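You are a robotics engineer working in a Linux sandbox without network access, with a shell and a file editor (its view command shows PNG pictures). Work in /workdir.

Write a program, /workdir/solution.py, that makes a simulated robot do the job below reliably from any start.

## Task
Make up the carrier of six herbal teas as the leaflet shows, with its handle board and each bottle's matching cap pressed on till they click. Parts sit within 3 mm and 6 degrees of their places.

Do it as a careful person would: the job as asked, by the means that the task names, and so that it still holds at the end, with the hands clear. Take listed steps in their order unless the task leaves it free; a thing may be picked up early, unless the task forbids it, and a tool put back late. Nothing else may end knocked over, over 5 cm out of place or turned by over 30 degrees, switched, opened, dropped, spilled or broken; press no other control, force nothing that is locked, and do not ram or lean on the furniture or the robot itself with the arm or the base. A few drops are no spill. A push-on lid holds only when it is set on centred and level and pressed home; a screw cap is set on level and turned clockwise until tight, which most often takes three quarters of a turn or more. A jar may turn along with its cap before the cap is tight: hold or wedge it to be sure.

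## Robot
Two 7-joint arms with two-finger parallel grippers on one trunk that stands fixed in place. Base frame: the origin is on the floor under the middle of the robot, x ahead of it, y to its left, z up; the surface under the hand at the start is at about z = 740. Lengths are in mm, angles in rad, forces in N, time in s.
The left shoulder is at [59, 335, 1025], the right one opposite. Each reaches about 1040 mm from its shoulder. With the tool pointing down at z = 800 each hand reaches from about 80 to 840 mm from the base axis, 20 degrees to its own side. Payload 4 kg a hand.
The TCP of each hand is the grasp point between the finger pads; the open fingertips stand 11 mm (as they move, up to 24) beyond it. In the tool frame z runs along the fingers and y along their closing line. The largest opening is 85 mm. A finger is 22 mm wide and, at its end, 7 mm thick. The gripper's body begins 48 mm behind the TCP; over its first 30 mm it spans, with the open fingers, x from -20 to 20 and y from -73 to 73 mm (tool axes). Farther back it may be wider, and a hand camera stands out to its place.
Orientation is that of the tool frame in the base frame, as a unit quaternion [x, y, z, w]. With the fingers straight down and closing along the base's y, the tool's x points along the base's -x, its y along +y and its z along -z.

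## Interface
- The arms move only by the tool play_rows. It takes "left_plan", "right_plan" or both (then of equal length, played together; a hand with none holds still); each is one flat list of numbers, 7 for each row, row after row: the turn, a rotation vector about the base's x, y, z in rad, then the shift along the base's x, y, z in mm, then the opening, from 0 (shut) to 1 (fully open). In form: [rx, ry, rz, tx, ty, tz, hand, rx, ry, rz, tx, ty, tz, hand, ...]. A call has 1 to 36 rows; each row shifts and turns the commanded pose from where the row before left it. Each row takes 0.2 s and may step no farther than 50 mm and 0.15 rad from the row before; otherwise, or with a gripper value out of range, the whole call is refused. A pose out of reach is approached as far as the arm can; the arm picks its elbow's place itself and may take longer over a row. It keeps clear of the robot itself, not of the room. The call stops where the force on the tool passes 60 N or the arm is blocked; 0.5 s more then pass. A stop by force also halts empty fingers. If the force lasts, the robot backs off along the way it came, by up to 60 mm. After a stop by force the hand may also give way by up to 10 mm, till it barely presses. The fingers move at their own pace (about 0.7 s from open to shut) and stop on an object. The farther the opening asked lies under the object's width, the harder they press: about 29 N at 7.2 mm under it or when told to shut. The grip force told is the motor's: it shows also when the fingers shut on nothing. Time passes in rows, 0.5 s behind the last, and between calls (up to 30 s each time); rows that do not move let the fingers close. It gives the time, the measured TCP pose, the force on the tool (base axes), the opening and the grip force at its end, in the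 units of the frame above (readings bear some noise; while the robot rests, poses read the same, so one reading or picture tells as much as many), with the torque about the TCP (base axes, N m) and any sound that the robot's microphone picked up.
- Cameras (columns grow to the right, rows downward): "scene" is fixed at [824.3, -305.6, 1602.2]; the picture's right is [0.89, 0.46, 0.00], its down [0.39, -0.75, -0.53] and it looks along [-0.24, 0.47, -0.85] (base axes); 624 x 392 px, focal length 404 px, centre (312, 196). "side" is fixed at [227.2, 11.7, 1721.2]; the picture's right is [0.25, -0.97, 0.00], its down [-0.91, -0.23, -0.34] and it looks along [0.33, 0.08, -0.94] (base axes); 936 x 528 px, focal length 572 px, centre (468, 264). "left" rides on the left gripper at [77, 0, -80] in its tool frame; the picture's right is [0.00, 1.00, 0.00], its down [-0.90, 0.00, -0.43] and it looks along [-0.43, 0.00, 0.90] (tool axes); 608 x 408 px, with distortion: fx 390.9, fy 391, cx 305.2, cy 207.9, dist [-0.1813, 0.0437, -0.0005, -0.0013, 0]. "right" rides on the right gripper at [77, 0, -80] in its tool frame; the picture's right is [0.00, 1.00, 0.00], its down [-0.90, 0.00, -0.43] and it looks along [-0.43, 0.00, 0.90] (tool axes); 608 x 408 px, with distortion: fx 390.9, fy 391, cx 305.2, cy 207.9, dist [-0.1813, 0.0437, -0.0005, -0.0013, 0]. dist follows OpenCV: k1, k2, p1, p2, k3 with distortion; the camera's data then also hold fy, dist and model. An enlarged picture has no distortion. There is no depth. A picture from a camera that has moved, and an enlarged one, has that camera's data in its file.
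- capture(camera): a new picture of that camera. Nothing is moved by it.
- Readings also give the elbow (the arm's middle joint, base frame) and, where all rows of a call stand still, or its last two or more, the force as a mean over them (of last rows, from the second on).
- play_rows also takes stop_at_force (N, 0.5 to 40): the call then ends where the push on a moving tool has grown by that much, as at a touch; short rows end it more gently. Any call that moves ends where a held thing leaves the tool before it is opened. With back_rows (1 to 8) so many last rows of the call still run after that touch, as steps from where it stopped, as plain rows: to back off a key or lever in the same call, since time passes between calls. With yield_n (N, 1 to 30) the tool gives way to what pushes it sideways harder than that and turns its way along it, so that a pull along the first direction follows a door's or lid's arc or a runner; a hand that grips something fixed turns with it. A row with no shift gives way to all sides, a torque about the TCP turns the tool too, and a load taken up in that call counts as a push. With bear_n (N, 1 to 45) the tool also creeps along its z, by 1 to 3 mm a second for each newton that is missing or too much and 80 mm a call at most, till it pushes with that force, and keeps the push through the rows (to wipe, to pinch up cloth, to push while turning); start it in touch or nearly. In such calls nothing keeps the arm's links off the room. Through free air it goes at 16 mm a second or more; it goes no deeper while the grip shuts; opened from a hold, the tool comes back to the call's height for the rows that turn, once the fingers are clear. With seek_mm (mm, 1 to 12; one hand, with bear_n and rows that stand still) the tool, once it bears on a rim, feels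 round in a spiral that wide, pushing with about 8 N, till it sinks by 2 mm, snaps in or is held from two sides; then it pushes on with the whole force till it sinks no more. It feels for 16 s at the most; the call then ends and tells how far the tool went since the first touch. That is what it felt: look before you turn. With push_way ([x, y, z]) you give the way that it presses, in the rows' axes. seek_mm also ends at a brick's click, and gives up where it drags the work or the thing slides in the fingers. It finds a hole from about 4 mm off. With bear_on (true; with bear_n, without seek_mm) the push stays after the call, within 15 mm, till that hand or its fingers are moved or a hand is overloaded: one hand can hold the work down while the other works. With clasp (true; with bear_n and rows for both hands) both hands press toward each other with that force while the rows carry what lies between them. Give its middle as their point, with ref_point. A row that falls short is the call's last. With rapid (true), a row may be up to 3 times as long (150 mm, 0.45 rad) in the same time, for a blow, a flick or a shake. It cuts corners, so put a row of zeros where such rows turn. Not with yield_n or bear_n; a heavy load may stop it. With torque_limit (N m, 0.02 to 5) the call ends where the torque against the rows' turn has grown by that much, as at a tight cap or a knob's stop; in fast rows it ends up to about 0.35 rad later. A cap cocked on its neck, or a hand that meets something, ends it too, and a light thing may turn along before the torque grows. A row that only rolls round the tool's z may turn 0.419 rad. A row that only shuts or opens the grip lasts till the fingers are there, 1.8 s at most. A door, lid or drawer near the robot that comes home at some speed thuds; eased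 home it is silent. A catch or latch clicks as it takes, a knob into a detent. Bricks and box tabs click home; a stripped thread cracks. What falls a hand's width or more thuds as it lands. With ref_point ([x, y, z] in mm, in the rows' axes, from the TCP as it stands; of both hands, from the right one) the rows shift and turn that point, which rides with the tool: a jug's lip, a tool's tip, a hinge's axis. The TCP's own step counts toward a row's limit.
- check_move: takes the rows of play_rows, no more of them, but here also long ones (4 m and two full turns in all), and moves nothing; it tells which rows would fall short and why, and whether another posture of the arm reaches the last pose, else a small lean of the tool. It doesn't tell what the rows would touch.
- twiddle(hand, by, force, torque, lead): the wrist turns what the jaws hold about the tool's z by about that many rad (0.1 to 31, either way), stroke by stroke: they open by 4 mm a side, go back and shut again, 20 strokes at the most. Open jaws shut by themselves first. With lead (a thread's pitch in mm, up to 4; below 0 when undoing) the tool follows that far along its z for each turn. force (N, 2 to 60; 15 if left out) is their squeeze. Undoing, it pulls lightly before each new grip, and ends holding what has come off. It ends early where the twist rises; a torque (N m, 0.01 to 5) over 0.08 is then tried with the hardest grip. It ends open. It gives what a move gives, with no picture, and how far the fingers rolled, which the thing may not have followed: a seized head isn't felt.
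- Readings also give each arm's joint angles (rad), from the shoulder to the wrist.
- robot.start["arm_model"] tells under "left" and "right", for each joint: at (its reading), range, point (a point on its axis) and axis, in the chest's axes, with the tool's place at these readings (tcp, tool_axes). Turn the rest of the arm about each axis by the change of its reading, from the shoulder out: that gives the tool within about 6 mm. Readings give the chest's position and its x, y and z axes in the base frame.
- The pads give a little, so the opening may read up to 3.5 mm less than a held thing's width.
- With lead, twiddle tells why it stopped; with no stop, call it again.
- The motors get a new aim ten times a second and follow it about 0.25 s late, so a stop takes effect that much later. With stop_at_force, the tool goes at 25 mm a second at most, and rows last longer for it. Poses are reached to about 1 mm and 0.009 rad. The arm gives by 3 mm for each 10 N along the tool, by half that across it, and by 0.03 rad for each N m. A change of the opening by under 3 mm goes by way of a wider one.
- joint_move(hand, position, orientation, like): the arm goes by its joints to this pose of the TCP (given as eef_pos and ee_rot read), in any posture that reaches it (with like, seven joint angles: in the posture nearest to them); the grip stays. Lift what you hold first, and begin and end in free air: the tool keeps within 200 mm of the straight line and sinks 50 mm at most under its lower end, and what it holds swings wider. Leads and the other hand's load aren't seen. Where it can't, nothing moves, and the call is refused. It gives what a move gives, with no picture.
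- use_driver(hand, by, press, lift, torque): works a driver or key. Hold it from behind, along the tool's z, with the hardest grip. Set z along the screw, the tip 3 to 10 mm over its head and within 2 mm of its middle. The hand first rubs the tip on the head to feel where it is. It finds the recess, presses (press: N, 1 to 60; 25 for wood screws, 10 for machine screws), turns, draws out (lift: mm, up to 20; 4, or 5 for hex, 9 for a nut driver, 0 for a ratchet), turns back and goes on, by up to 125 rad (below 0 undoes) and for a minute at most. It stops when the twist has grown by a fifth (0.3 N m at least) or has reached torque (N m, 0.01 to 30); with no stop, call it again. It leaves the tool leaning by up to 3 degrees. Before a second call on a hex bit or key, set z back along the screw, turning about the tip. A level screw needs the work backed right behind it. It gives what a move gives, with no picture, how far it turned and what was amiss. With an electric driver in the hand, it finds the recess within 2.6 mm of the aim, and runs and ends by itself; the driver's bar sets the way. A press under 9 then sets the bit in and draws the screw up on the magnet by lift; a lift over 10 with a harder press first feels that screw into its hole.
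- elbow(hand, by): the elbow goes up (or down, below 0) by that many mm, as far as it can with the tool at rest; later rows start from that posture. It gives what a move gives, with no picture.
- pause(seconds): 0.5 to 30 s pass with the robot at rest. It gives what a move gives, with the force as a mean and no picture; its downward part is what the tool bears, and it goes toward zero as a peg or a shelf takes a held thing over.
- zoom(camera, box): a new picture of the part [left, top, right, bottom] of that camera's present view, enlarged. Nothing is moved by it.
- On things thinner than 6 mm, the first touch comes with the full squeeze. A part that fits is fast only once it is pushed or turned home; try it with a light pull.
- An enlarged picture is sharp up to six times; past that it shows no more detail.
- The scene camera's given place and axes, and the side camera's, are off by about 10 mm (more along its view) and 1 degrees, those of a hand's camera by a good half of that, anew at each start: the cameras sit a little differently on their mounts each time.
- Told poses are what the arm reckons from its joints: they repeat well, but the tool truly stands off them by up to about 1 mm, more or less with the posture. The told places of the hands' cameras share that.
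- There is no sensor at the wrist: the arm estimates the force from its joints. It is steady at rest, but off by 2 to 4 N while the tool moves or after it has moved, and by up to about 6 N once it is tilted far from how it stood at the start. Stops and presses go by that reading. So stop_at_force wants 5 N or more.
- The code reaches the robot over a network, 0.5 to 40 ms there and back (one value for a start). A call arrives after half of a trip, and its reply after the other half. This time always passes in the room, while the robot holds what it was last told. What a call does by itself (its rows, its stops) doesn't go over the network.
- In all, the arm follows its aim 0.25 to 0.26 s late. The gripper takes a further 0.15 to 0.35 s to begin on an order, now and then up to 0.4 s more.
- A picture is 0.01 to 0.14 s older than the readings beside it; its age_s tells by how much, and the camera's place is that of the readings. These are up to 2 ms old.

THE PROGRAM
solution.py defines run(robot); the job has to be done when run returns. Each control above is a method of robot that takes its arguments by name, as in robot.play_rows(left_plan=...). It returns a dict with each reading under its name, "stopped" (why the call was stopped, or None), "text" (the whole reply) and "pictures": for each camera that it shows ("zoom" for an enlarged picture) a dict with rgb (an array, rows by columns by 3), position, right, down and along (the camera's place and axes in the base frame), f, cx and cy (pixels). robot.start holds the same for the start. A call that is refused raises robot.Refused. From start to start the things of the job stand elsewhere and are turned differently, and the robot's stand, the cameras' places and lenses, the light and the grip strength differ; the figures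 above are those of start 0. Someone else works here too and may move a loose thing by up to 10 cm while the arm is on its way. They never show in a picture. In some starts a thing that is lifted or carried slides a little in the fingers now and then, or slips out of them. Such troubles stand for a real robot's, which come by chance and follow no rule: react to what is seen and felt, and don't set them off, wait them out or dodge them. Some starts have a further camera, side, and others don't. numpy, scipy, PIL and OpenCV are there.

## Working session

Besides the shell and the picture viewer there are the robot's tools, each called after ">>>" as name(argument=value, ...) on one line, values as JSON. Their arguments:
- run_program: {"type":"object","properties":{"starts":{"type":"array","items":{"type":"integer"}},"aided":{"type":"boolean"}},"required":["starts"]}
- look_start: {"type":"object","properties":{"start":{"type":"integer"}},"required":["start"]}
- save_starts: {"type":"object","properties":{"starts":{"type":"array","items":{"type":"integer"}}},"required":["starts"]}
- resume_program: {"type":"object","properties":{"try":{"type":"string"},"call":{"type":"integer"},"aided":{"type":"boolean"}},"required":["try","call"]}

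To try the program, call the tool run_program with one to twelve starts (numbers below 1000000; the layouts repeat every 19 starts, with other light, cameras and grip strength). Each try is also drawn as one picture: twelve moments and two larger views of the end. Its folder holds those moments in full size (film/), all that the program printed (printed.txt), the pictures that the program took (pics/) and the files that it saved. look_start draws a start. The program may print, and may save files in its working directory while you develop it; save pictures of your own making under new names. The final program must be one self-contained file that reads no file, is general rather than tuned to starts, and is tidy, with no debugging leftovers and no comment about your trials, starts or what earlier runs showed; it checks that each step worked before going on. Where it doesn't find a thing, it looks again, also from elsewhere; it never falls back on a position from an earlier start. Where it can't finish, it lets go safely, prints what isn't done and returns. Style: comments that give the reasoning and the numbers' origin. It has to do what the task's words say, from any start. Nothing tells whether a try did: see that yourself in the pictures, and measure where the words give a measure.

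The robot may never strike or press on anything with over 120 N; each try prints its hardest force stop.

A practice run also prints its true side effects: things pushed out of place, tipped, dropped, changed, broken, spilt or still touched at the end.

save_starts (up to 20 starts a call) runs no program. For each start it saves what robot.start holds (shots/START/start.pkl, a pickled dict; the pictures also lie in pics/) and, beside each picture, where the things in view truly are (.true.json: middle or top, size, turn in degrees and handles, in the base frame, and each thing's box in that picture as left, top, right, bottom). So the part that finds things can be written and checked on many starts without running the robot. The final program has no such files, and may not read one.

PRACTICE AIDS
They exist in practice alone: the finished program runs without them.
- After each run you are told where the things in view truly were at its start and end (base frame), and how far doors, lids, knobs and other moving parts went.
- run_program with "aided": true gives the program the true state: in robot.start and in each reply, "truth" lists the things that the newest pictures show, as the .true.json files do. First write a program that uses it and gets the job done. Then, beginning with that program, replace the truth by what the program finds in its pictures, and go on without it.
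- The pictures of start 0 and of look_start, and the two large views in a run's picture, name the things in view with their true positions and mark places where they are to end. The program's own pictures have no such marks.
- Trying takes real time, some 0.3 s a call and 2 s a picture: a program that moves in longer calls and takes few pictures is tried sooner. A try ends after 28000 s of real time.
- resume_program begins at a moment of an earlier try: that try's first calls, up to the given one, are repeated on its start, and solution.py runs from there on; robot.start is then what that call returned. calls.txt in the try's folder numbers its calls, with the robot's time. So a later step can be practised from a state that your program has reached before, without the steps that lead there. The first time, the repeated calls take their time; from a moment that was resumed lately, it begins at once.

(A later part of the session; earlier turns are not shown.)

```bash
cd /workdir; wc -l dev/src/*; grep -n "def " dev/src/*.py | head -200
```

```text
   116 dev/src/00_head.py
   221 dev/src/20_vision.py
   265 dev/src/30_hand.py
   255 dev/src/40_things.py
   228 dev/src/45_fallen.py
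   234 dev/src/50_bench.py
   435 dev/src/60_rescue.py
   401 dev/src/70_job.py
  2155 total
dev/src/00_head.py:34:    def __init__(self, what, near=None):
dev/src/00_head.py:41:def spin(yaw):
dev/src/00_head.py:45:def tool(yaw, tilt):
dev/src/00_head.py:51:def turn(vector):
dev/src/00_head.py:55:def rotvec(axes):
dev/src/00_head.py:59:def heading(vector):
dev/src/00_head.py:63:def place(pose, points):
dev/src/00_head.py:68:def join(outer, inner):
dev/src/00_head.py:72:def undo(pose):
dev/src/00_head.py:76:def at(x, y, z, yaw=0.0):
dev/src/00_head.py:80:def raised(pose, height):
dev/src/00_head.py:84:def backed(pose, length):
dev/src/00_head.py:89:def apart(one, other):
dev/src/00_head.py:94:def along(way, count=9):
dev/src/00_head.py:100:def unit(vector):
dev/src/00_head.py:104:def angle(one, other):
dev/src/00_head.py:108:def lattice(*spans):
dev/src/00_head.py:114:def sideways(limit, step, yaws=0):
dev/src/20_vision.py:11:def colour_cast(pictures):
dev/src/20_vision.py:21:    def __init__(self, picture, cast, camera, hand=None):
dev/src/20_vision.py:28:    def pixels(self, points):
dev/src/20_vision.py:41:    def across(self, points, tangents):
dev/src/20_vision.py:47:    def scale(self, point):
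dev/src/20_vision.py:51:    def read(self, image, uv):
dev/src/20_vision.py:57:    def sees(self, uv):
dev/src/20_vision.py:60:    def colours(self, points):
dev/src/20_vision.py:64:    def channel(self, mix):
dev/src/20_vision.py:68:    def without(self, hulls):
dev/src/20_vision.py:79:def nearest(views, point, count):
dev/src/20_vision.py:83:def path(*corners, step=3.0):
dev/src/20_vision.py:93:def ring(radius, z, sense=1):
dev/src/20_vision.py:100:def rings(circles):
dev/src/20_vision.py:105:def fit(views, edges, mix, pose, slack, reach=2.5):
dev/src/20_vision.py:151:def nudge(view, edges, mix, pose, ways):
dev/src/20_vision.py:170:def search(views, shape, mix, foot, middle, half, yaws=(0.0,), count=16):
dev/src/20_vision.py:206:def colour_map(rgb):
dev/src/20_vision.py:220:def shares(rgb):
dev/src/30_hand.py:13:def tip(opening):
dev/src/30_hand.py:19:def pad_edges(_eye):
dev/src/30_hand.py:30:def skin(solid, step=12.0):
dev/src/30_hand.py:42:def finger_hulls(opening):
dev/src/30_hand.py:60:def hand_points(opening):
dev/src/30_hand.py:72:    def __init__(self, robot, side):
dev/src/30_hand.py:92:    def read(self, reply):
dev/src/30_hand.py:101:    def rebase(self):
dev/src/30_hand.py:105:    def wrist(self, pose):
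dev/src/30_hand.py:108:    def spare(self, pose):
dev/src/30_hand.py:112:    def forearm(self, pose):
dev/src/30_hand.py:119:    def strain(self, pose):
dev/src/30_hand.py:130:    def route(self, start, goal):
dev/src/30_hand.py:132:        def worst(way):
dev/src/30_hand.py:141:    def within_reach(self, pose):
dev/src/30_hand.py:150:    def play(self, steps, **options):
dev/src/30_hand.py:177:    def go(self, *poses, opening=None, pace=45.0):
dev/src/30_hand.py:199:    def lift_elbow(self):
dev/src/30_hand.py:206:    def feel(self, force, *legs, way=-UP):
dev/src/30_hand.py:215:    def grip(self, opening):
dev/src/30_hand.py:219:    def let_go(self, opening):
dev/src/30_hand.py:225:    def picture(self):
dev/src/30_hand.py:228:    def calibrate(self, pictures):
dev/src/30_hand.py:241:    def fingers(self, pose):
dev/src/30_hand.py:244:    def view(self, picture):
dev/src/30_hand.py:250:    def look(self):
dev/src/30_hand.py:259:    def carrying(self, pose):
dev/src/30_hand.py:263:    def load_points(self):
dev/src/40_things.py:38:def outline(kind):
dev/src/40_things.py:45:def board_edges(kind, eye):
dev/src/40_things.py:66:def board_top(kind):
dev/src/40_things.py:71:def bottle_edges(eye):
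dev/src/40_things.py:77:def bottle_paint(eye):
dev/src/40_things.py:86:    def __init__(self, kind, pose, colour=None):
dev/src/40_things.py:92:    def __str__(self):
dev/src/40_things.py:95:    def edges(self, eye):
dev/src/40_things.py:101:    def middle(self):
dev/src/40_things.py:104:    def points(self):
dev/src/40_things.py:107:    def hulls(self, above=-np.inf):
dev/src/40_things.py:112:    def gaps(self, points):
dev/src/40_things.py:123:    def fitted(self, views, ways=None, rise=1.5):
dev/src/40_things.py:133:    def tint(self, views):
dev/src/40_things.py:149:def over_rim(things):
dev/src/40_things.py:154:def tea(tint):
dev/src/40_things.py:159:def hollow(views, pose):
dev/src/40_things.py:173:def slotted(views, pose, colour):
dev/src/40_things.py:184:def slot_lead(views, pose):
dev/src/40_things.py:201:def find_carrier(views, hidden, before):
dev/src/40_things.py:212:def find_boards(views, kind, before):
dev/src/40_things.py:227:def find_bottles(views, middle, half, sure=0.55):
dev/src/40_things.py:240:def find_caps(views, colour, middle, half):
dev/src/45_fallen.py:12:def rays_of(view):
dev/src/45_fallen.py:24:def stereo(views):
dev/src/45_fallen.py:56:def flipped(thing):
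dev/src/45_fallen.py:60:def silhouette(kind, eye):
dev/src/45_fallen.py:83:def features(kind):
dev/src/45_fallen.py:92:def triangles(points, count, size, rng):
dev/src/45_fallen.py:102:def guesses(kind, cloud, count=10):
dev/src/45_fallen.py:124:    def match(points, places, axes, blur):
dev/src/45_fallen.py:151:def fit_freely(views, kind, pose, slack=4.0, swing=0.08):
dev/src/45_fallen.py:155:    def edges(eye):
dev/src/45_fallen.py:163:def laid_flat(board):
dev/src/45_fallen.py:170:def judge(views, thing, known):
dev/src/45_fallen.py:203:def find_fallen(views, cloud, kind, colour, known, poses=()):
dev/src/50_bench.py:27:def grip_on(kind, tilt, shift):
dev/src/50_bench.py:42:    def __init__(self, robot):
dev/src/50_bench.py:51:    def other(self, hand):
dev/src/50_bench.py:54:    def user(self, kind):
dev/src/50_bench.py:59:    def things(self):
dev/src/50_bench.py:63:    def move_carrier(self, pose):
dev/src/50_bench.py:68:    def outside(self, thing):
dev/src/50_bench.py:71:    def goal(self, seat):
dev/src/50_bench.py:75:    def clearance(self, points, but=None):
dev/src/50_bench.py:80:    def choose(self, hand, thing, goal):
dev/src/50_bench.py:86:        def cheapest(pose, yaws, grip, rise, points):
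dev/src/50_bench.py:109:    def handy(self, thing):
dev/src/50_bench.py:115:    def travel(self, hand, goal=None, opening=None, above=False):
dev/src/50_bench.py:121:        def under(height, pose):
dev/src/50_bench.py:124:        def free(pose):
dev/src/50_bench.py:143:    def park(self, hand):
dev/src/50_bench.py:157:    def look_from(self, hand, x, y, z, tilt):
dev/src/50_bench.py:162:    def unfold(self, hand):
dev/src/50_bench.py:180:    def missing(self, wanted):
dev/src/50_bench.py:190:    def survey(self, wanted, views=()):
dev/src/50_bench.py:218:    def find_dot(self):
dev/src/60_rescue.py:13:def holds(kind):
dev/src/60_rescue.py:35:def pinches(kind):
dev/src/60_rescue.py:50:def spread(pinch):
dev/src/60_rescue.py:55:def closed(pinch):
dev/src/60_rescue.py:60:def reaching(pinch):
dev/src/60_rescue.py:66:def upright(pinch):
dev/src/60_rescue.py:71:def bare(views, points):
dev/src/60_rescue.py:87:    def __init__(self, robot):
dev/src/60_rescue.py:94:    def scan(self, x, y):
dev/src/60_rescue.py:102:    def seek(self, kind, colour):
dev/src/60_rescue.py:108:        def look(site, poses=()):
dev/src/60_rescue.py:128:    def pick_ways(self, thing, cloud):
dev/src/60_rescue.py:155:    def meeting(self, giver, kind, given):
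dev/src/60_rescue.py:183:    def close_on(self, hand, thing, pinch):
dev/src/60_rescue.py:218:    def review(self, hand):
dev/src/60_rescue.py:226:        def edges(eye):
dev/src/60_rescue.py:246:    def hand_over(self, giver, given):
dev/src/60_rescue.py:267:    def spots(self, hand):
dev/src/60_rescue.py:293:    def set_down(self, hand):
dev/src/60_rescue.py:321:    def lay_back(self, hand):
dev/src/60_rescue.py:328:    def best_way(self, thing, cloud):
dev/src/60_rescue.py:335:    def press_on(self, hand, tips, opening, force):
dev/src/60_rescue.py:341:    def slides(self, thing, cloud, opening):
dev/src/60_rescue.py:348:        def hits(points):
dev/src/60_rescue.py:351:        def crowding(shift):
dev/src/60_rescue.py:357:        def can_draw(hand, tips, way):
dev/src/60_rescue.py:375:    def draw_aside(self, thing, cloud):
dev/src/60_rescue.py:382:        def cost(way):
dev/src/60_rescue.py:398:    def make_room(self, thing, cloud):
dev/src/60_rescue.py:412:    def rescue(self, thing, cloud):
dev/src/70_job.py:16:    def __init__(self, robot):
dev/src/70_job.py:22:    def spot(self, hand, thing):
dev/src/70_job.py:35:    def settle(self, hand, thing, reach):
dev/src/70_job.py:46:    def sight_carrier(self, hand, view):
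dev/src/70_job.py:51:        def tried(pose):
dev/src/70_job.py:68:    def sight_load(self, hand, view, hold):
dev/src/70_job.py:74:        def edges(eye):
dev/src/70_job.py:86:    def check_load(self, hand, view):
dev/src/70_job.py:103:    def take(self, hand, kind, colour, goal):
dev/src/70_job.py:115:        def over(height):
dev/src/70_job.py:136:    def target(self, hand, seat):
dev/src/70_job.py:144:    def mouth(self, hand, goal):
dev/src/70_job.py:158:    def lower(self, hand, goal):
dev/src/70_job.py:163:        def short():
dev/src/70_job.py:180:    def seat(self, thing, goal):
dev/src/70_job.py:184:    def put(self, hand, seat):
dev/src/70_job.py:192:        def waiting(goal):
dev/src/70_job.py:234:    def handle_bars(self, goal):
dev/src/70_job.py:241:    def step(self, kind, colour, seat):
dev/src/70_job.py:260:    def attempt(self, action, *arguments):
dev/src/70_job.py:272:    def retire(self, hand):
dev/src/70_job.py:279:    def clear_hands(self):
dev/src/70_job.py:290:    def give_up(self, hand):
dev/src/70_job.py:297:    def dropped_home(self, thing, step):
dev/src/70_job.py:314:    def stuck(self):
dev/src/70_job.py:325:    def recover(self, thorough):
dev/src/70_job.py:355:    def confirm(self):
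dev/src/70_job.py:368:    def begin(self):
dev/src/70_job.py:376:    def work(self):
dev/src/70_job.py:400:def run(robot):
```

```bash
cd /workdir; cat dev/src/70_job.py
```

```text
# ---------------------------------------------------------------- the job

# How far above its seat a part's foot meets the first thing that it could catch on.
ENTRY = {'divider': 54.0, 'handle': 66.0, 'bottle': 66.0, 'cap': 10.5}
# Where a part is tried if it catches: a board has only 1 mm of play along its length.
MISSES = (0, 0), (0, 0), (-1.3, 0), (1.3, 0), (-2.6, 0), (2.6, 0), (0, 1.5), (0, -1.5)
SLIDE = 12.0        # how far a part may have slid down in the fingers unseen
ATTEMPTS = 20       # rounds of trying or putting right for one step


class Job(Rescuer):
    """Takes the parts that stand ready and puts them in their seats."""

    def __init__(self, robot):
        super().__init__(robot)
        self.upset = False  # after a setback, till all that is needed stands ready again
        self.awkward = []   # standing parts, once for each time that they could not be taken
        self.retaken = []   # boards that were found standing at a new place

    def spot(self, hand, thing):
        """Looks at a loose part from close by; it must be about where it was,
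        and no bottle may have come to stand beside it."""
        views = [hand.look()]
        for bottle in find_bottles(views, thing.pose[0], 140, 0.75):
            if self.outside(bottle) and min(apart(bottle.pose, t.pose) for t in self.things()) > 15:
                raise Setback('a bottle has been moved')
        pose, agree = thing.fitted(views, sideways(9, 1, (0.06, 0.02) if thing.kind in OUTLINE else 0))
        dbg('spot', thing, pose[0], pose[0] - thing.pose[0], '%.2f' % agree)
        if agree < 0.5 or thing.kind == 'cap' and hollow(views, pose):
            raise Setback(f'the {thing} is not as it was', thing.pose[0])
        thing.pose = pose

    def settle(self, hand, thing, reach):
        """A last look at a part between or just under the fingers."""
        view = hand.look()
        ways = lattice((1.5 if thing.kind in OUTLINE else reach, 0.75), (reach, 0.75), 0, 0, 0, 0)
        pose, agree = thing.fitted([view], ways, 0.7)
        dbg('settle', thing, pose[0] - thing.pose[0], '%.2f' % agree)
        if agree < 0.45:
            raise Setback(f'the {thing} has been moved', thing.pose[0])
        thing.pose = pose
        return view

    def sight_carrier(self, hand, view):
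        """Finds the carrier's rim again, less what the load and the parts in it hide.
        Someone may have moved it by 10 cm, so it is sought that far if it doesn't fit well."""
        view, before = view.without(hand.load.hulls()), self.carrier.pose

        def tried(pose):
            self.move_carrier(pose)
            clear = view.without(over_rim(self.placed + self.loose))
            return self.carrier.fitted([clear], sideways(6, 1, (0.03, 0.015)))

        pose, agree = tried(before)
        if agree < 0.7:
            yaws = heading(before[1][:, 0]) + np.arange(-45, 46, 1.5)
            for elsewhere, _ in search([view], RIM, WOOD, TABLE, before[0], 120, yaws, 2):
                found = tried(elsewhere)
                if found[1] > max(0.7, agree + 0.2):
                    pose, agree = found
        dbg('carrier', pose[0], '%.2f' % heading(pose[1][:, 0]), pose[0] - before[0], '%.2f' % agree)
        self.move_carrier(pose if agree > 0.45 else before)
        if agree <= 0.45:
            raise Setback('the carrier is not where it was')

    def sight_load(self, hand, view, hold):
        """Where a bottle or cap is seen in the tool frame. Between the pads
        it can only slide along them and swing about the closing line."""
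        load = hand.load
        pivot = np.array([0, 0, HEIGHT[load.kind] - 6]), np.eye(3)

        def edges(eye):
            return load.edges(eye + pivot[0]) - np.r_[pivot[0], 0, 0, 0]

        pose = join(join(view.tool, hold), pivot)
        slack = (3, 0.5, 3, 0.005, 0.08, 0.005)
        best = fit([view], edges, load.mix, pose, slack, 1.5)
        if best[1] < 0.7:
            pose = nudge(view, edges, load.mix, pose, lattice((8, 1), 0, (SLIDE, 1), 0, (0.36, 0.04), 0))
            again = fit([view], edges, load.mix, pose, slack, 1.5)
            best = again if again[1] > best[1] + 0.15 else best
        return join(undo(view.tool), join(best[0], undo(pivot))), best[1]

    def check_load(self, hand, view):
        """Follows a slide in the fingers. The change since the grip is used, so that what the
        fit always gets wrong drops out; a pixel or so comes with the changing light. A board
        is seen edge-on and shows too little: there the touch tells."""
        load, (hold, first) = hand.load, hand.first
        if load.kind not in OUTLINE:
            seen, agree = self.sight_load(hand, view, first)
            then, now = join(view.tool, first), join(view.tool, seen)
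            shape = load.edges(place(undo(then), view.eye))
            uv, left = view.across(place(then, shape[:, :3]), shape[:, 3:] @ then[1].T)
            gaps = ((view.pixels(place(now, shape[:, :3])) - uv) * left).sum(1)
            moved = (np.abs(gaps) * view.sees(uv)).max()
            slid = moved > 1.5 and agree > 0.4 and now[0][2] < then[0][2] + 2       # nothing slides upward
            hand.hold = join(join(seen, undo(first)), hold) if slid else hold
            dbg('load', load, '%.2f moved %.1f' % (agree, moved), place(undo(hold), hand.hold[0]), np.degrees(rotvec(hold[1].T @ hand.hold[1])), 'SLIDE' if slid else 'slide?' if moved > 1.5 else '')
        load.pose = join(view.tool, hand.hold)

    def take(self, hand, kind, colour, goal):
        """Grips the loose part of that sort that suits the goal best."""
        plans = [(self.choose(hand, t, goal), t) for t in self.loose if (t.kind, t.colour) == (kind, colour)]
        if not plans:
            raise Setback(f'no {Thing(kind, goal, colour)} stands ready')
        plan, thing = min(plans, key=lambda found: found[0].cost)
        if plan.cost == np.inf:
            self.awkward += [thing] * 2
            raise Setback(f'there is no room to grip the {thing}')
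        thing.pose, thing.turn = plan.here, goal[1].T @ plan.there[1]
        dbg('take', thing, thing.pose[0], 'cost %.1f yaw %.0f put %.0f tilt %.0f' % (plan[0], heading(thing.pose[1][:, 0]), heading(plan.there[1][:, 0]), np.degrees(angle(plan.grip[1][:, 2], -UP))))

        def over(height):
            return raised(join(thing.pose, plan.grip), height)

        self.awkward.append(thing)
        self.travel(hand, hand.within_reach(over(60)), OPENING[kind][0], above=True)
        self.spot(hand, thing)
        hand.go(over(28))
        self.settle(hand, thing, 6)
        hand.go(over(22))
        if hand.feel(8, (22, 4)):
            raise Setback(f'the fingers touched something on the way to the {thing}', thing.pose[0])
        hand.grip(0)
        if abs(hand.opening - WIDTH[kind]) > 3.8:       # the pads give by 3.5 mm at most
            raise Setback(f'the fingers missed the {thing}', thing.pose[0])
        view = self.settle(hand, thing, 8)
        self.awkward.remove(thing)
        self.loose.remove(thing)
        hand.load, hand.width, hand.source = thing, WIDTH[kind], None
        hand.hold = join(undo(view.tool), thing.pose)
        hand.first = hand.hold, None if kind in OUTLINE else self.sight_load(hand, view, hand.hold)[0]

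    def target(self, hand, seat):
        """Looks at the load and at where it is to go; gives that pose."""
        view = hand.look()
        self.check_load(hand, view)
        self.sight_carrier(hand, view)
        goal = self.goal(seat)
        return goal[0], goal[1] @ hand.load.turn

    def mouth(self, hand, goal):
        """The cap's seat on the bottle as it really stands: it has 2 mm of play in its cell."""
        bottle = min((t for t in self.placed if t.kind == 'bottle'), key=lambda t: apart(t.pose, goal))
        view = hand.look()
        self.check_load(hand, view)
        level = bottle.pose[0][2] + 140     # the handle's bar may hide the mouth; its hole does not
        hidden = [hull for t in self.placed if t.kind == 'handle' for hull in t.hulls(level)]
        pose, agree = bottle.fitted([view.without(hand.load.hulls() + hidden)], sideways(5, 0.5))
        dbg('mouth', pose[0], pose[0] - bottle.pose[0], '%.2f' % agree)
        if agree < 0.5:
            raise Setback(f'the mouth of the {bottle} was not made out')
        bottle.pose, bottle.seat = pose, join(undo(self.carrier.pose), pose)
        return place(pose, (0, 0, CAPPED)), goal[1]

    def lower(self, hand, goal):
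        """Lowers the load from just over its entry by touch; True if it is home. The stop
        comes a quarter second late, so the rows are short where a touch is likely."""
        kind = hand.load.kind

        def short():
            return (join(hand.pose, hand.hold)[0] - goal[0])[2]

        hand.clicked = False
        legs = [(30, 1.0)] if kind == 'cap' else [(25.5, 1.5), (ENTRY[kind] - 25, 4), (21, 1.5)]
        hand.feel(7, *legs)
        dbg('lowered %.1f' % short(), hand.clicked, (hand.stopped or '')[:50])
        # A snap takes some force, and a divider may drag in its grooves. That force is
        # only used once the part is well in: at its entry, a stop means that it has caught.
        stiff = {'cap': short() < 7, 'handle': short() < SLIDE + 6, 'divider': 2 < short() < ENTRY[kind] - 15}
        if stiff.get(kind) and not hand.clicked:
            hand.feel(22, (max(short(), 0) + 10, 1.0))
            dbg('pressed %.1f' % short(), hand.clicked, (hand.stopped or '')[:50])
        home = hand.clicked if kind in ('cap', 'handle') else short() < SLIDE
        hand.play([(STILL, max(0.0, (hand.pose[0] - hand.aim[0])[2]) * UP)])      # takes the push off
        return home

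    def seat(self, thing, goal):
        thing.pose, thing.seat = goal, join(undo(self.carrier.pose), goal)
        self.placed.append(thing)

    def put(self, hand, seat):
        """Brings the load to its seat, lets go and looks whether it is there."""
        load, kind = hand.load, hand.load.kind
        # A bottle comes down 10 mm off the handle; a cap waits over the handle, where
        # the camera sees the mouth past it.
        aside = {'bottle': (10 * np.sign(seat[0]), 0, 0), 'cap': (-35, 0, 44)}.get(kind, (0, 0, 0))
        over, clear = (ENTRY[kind] + height for height in ((8, 60) if kind == 'cap' else (SLIDE, 16)))

        def waiting(goal):
            pose = goal[0] + self.carrier.pose[1] @ aside + (ENTRY[kind] + 18) * UP, goal[1]
            return hand.within_reach(hand.carrying(pose))

        # The handle and the leaning hand would hide the carrier, so that look is from short of it.
        goal = self.goal(seat)
        short = goal[0] - [0, 110 * (kind == 'handle'), 0], goal[1] @ load.turn
        self.travel(hand, waiting(short), above=True)
        for _ in range(3):
            before = self.carrier.pose
            goal = self.target(hand, seat)
            self.travel(hand, waiting(goal), above=True)
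            if apart(before, self.carrier.pose) < 15:
                break
        for miss in MISSES:
            if kind == 'cap':
                goal = self.mouth(hand, goal)
                hand.go(hand.carrying(raised(goal, clear)), pace=20)
            else:
                hand.go(waiting(goal), pace=20)
                goal = self.target(hand, seat)
            aim = place(goal, (*miss, 0)), goal[1]
            hand.go(hand.carrying(raised(aim, over)), pace=15)
            if self.lower(hand, goal):
                break
            hand.go(hand.carrying(raised(aim, clear)), waiting(goal), pace=10)
            if kind == 'handle':
                # A swing of one degree puts its foot 3 mm off, and only its face shows that.
                self.look_from(self.left, goal[0][0] - 170, goal[0][1] + 70, 1190, 45)
                self.review(hand)
        else:
            raise Setback(f'the {load} does not go in')
        hand.load = None
        self.seat(load, goal)
        hand.grip(OPENING[kind][1])
        hand.go(raised(hand.aim, 20), raised(hand.aim, 68), pace=20)
        pose, agree = load.fitted([hand.look()], sideways(4, 0.5))
        dbg('placed', load, pose[0] - goal[0], '%.2f' % agree)
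        if not hand.clicked and (agree < 0.45 or norm(pose[0] - goal[0]) > 5):
            self.placed.remove(load)
            raise Setback(f'the {load} does not sit right', goal[0])

    def handle_bars(self, goal):
        """Whether the handle stands so close beside the dividers that the gripper,
        146 mm wide, has under 3 mm of room at each of them."""
        dividers = [t for t in self.loose if t.kind == 'divider']
        return (any(t.kind == 'handle' and apart(t.pose, d.pose) < 70 for t in self.loose for d in dividers)
                and min(self.choose(self.left, t, goal).cost for t in dividers) > 12)

    def step(self, kind, colour, seat):
        hand, right, goal = self.user(kind), self.right, self.goal(seat)
        if kind == 'divider' and self.handle_bars(goal):
            # The right hand holds it out of the way till it is due: toward the robot, just over the caps.
            self.park(self.left)
            self.take(right, 'handle', None, self.goal(STEPS[2][2]))
            self.travel(right, (right.aim[0] + (-120, -85, 28), right.aim[1]))
        if kind == 'handle':
            self.park(self.left)
            # It goes up nearer the carrier, away from the other job's things.
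            back = right.aim[0] + (0, 125, 0), right.aim[1]
            if right.load and self.clearance(place(back, right.load_points())) > 12:
                right.go(back, pace=30)
        if not hand.load:
            self.take(hand, kind, colour, goal)
        self.put(hand, seat)
        if kind == 'handle':
            self.park(right)

    def attempt(self, action, *arguments):
        """Runs an action; True if it went without a setback."""
        try:
            action(*arguments)
            return True
        except (Setback, self.robot.Refused) as setback:
            print('Setback:', str(setback)[:75])
            self.upset = True
            if getattr(setback, 'near', None) is not None:
                self.lost = setback.near
            return False

    def retire(self, hand):
        if hand.load and hand.source:
            self.lay_back(hand)
        elif hand.load:
            self.set_down(hand)
        self.park(hand)

    def clear_hands(self):
        """Draws both hands back from what they touch, sets down what they hold and parks them."""
        hands = sorted((self.left, self.right), key=lambda hand: hand.load is not None)
        for hand in hands:
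            if not hand.load:
                hand.grip(min(WIDE, max(hand.ask, hand.opening + 15)))
                self.attempt(hand.go, hand.within_reach(backed(hand.aim, 30)))
        # If one can't get away, the other may have been in its way.
        for hand in [hand for hand in hands if not self.attempt(self.retire, hand)]:
            self.retire(hand)

    def give_up(self, hand):
        """Lowers a load that found no free place till it rests on something, and lets go."""
        hand.feel(7, (place(hand.pose, hand.load_points())[:, 2].min() - TABLE + 10, 4))
        hand.let_go(min(WIDE, hand.width + 12))
        hand.go(hand.within_reach(backed(hand.pose, 60)), pace=12)
        self.park(hand)

    def dropped_home(self, thing, step):
        """Whether a part has dropped into the seat that was due. One that snaps in is pressed on."""
        goal, hand, snaps = self.goal(step[2]), self.user(thing.kind), thing.kind in ('handle', 'cap')
        if ((thing.kind, thing.colour) != step[:2] or angle(thing.pose[1][:, 2], UP) > 0.12
                or apart(thing.pose, goal) > 6 or not -6 < (thing.pose[0] - goal[0])[2] < 6 + 8 * snaps):
            return False
        if snaps:
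            top = place(goal, (0, 0, HEIGHT[thing.kind]))
            self.press_on(hand, hand.within_reach(raised((top, tool(0, 0)), 4)), 0, 22)
            proud = place(hand.pose, hand_points(0))[:, 2].min() - top[2]
            dbg('PROUD', proud)
            hand.go(hand.within_reach(raised(hand.aim, 25)), pace=12)
            if proud > 3:
                return False
        self.seat(thing, goal)
        return True

    def stuck(self):
        """The sort of a standing part that twice could not be taken where it is, if there is
        one. From now on it counts as fallen, so that it is moved to where there is room."""
        for thing in self.loose:
            elsewhere = [t for t in self.awkward if apart(thing.pose, t.pose) > 12]
            if len(self.awkward) - len(elsewhere) > 1:
                self.awkward, self.lost = elsewhere, thing.pose[0]
                self.loose.remove(thing)
                return [(thing.kind, thing.colour)]
        return []

    def recover(self, thorough):
        """After a setback: looks at everything anew and stands up one part, if one is needed.
        The handle may lie on others, so it comes early. A part that is not yet due can wait
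        till others have made room, unless the step keeps failing: then it may be in the way."""
        wanted = STEPS[len(self.placed):]
        self.clear_hands()
        self.survey(wanted)
        stuck, missing = self.stuck(), self.missing(wanted)
        sorts = stuck + [sort for sort in missing if sort[0] == 'handle'] + self.missing(wanted[:1])
        sorts += missing if thorough else []
        self.fallen = [t for t in self.fallen if (t.kind, t.colour) in set(missing) - set(sorts[:1])]
        self.upset = bool(sorts)
        if not sorts:
            return
        thing, cloud = self.seek(*sorts[0])
        body = place(thing.pose, thing.points())
        self.unseen = [t for t in self.unseen if (t.gaps(body) < 0).mean() < 0.15
                       and (t.kind != thing.kind or missing.count(sorts[0]) > 1)]
        if self.dropped_home(thing, wanted[0]):
            return
        stands = abs(thing.pose[0][2] - TABLE - 9) < 13 and angle(thing.pose[1][:, 2], UP) < 0.04
        new = not stuck and all(apart(thing.pose, t.pose) > 12 for t in self.retaken)
        if thing.kind in OUTLINE and stands and new and self.outside(thing) and self.handy(thing):
            # It stands, but the survey only looks for boards where they stood before.
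            self.retaken.append(thing)
            self.loose.append(Thing(thing.kind, at(*thing.pose[0], heading(thing.pose[1][:, 0]))))
        else:
            self.fallen.append(thing)
            self.rescue(thing, cloud)

    def confirm(self):
        """A last look from above at the handle and the caps; each bottle is under its cap."""
        x, y, _ = self.carrier.pose[0]
        views = [self.look_from(self.left, x + dx, y, 1120, tilt)
                 for dx, tilt in ((-50, 15), (0, 25), (50, 30))]
        self.park(self.left)
        for thing in self.placed:
            if thing.kind in ('cap', 'handle'):
                agree = max(thing.fitted([view], sideways(6, 1))[1] for view in views)
                dbg('final', thing, '%.2f' % agree)
                if agree < 0.45:
                    print(f'Not confirmed: the {thing} is not seen in its place')

    def begin(self):
        views = []
        if not self.left.posture:
            self.unfold(self.right)
            views = self.unfold(self.left)
        self.survey(STEPS, views)
        self.dot = self.find_dot()

    def work(self):
        """Takes the steps in their order, till all are done, one has used up
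        its attempts, or a part has been sought all over three times in vain."""
        attempts, setbacks = collections.Counter(), collections.Counter()
        while len(self.placed) < len(STEPS) and attempts[len(self.placed)] < ATTEMPTS and self.vain < 3:
            due = len(self.placed)
            attempts[due] += 1
            if not self.dot:
                self.attempt(self.begin)
            elif self.upset:
                self.attempt(self.recover, setbacks[due] > 1)
            elif not self.attempt(self.step, *STEPS[due]):
                setbacks[due] += 1
        if self.upset and not self.attempt(self.clear_hands):
            for hand in (self.left, self.right):
                if hand.load:
                    self.attempt(self.give_up, hand)
        if self.placed:
            self.attempt(self.confirm)
        left = collections.Counter(str(Thing(kind, None, colour))
                                   for kind, colour, _ in STEPS[len(self.placed):])
        print('Not done: ' + ', '.join(f'{count} {name}' for name, count in left.items()) if left else 'Done')


def run(robot):
    Job(robot).work()
```

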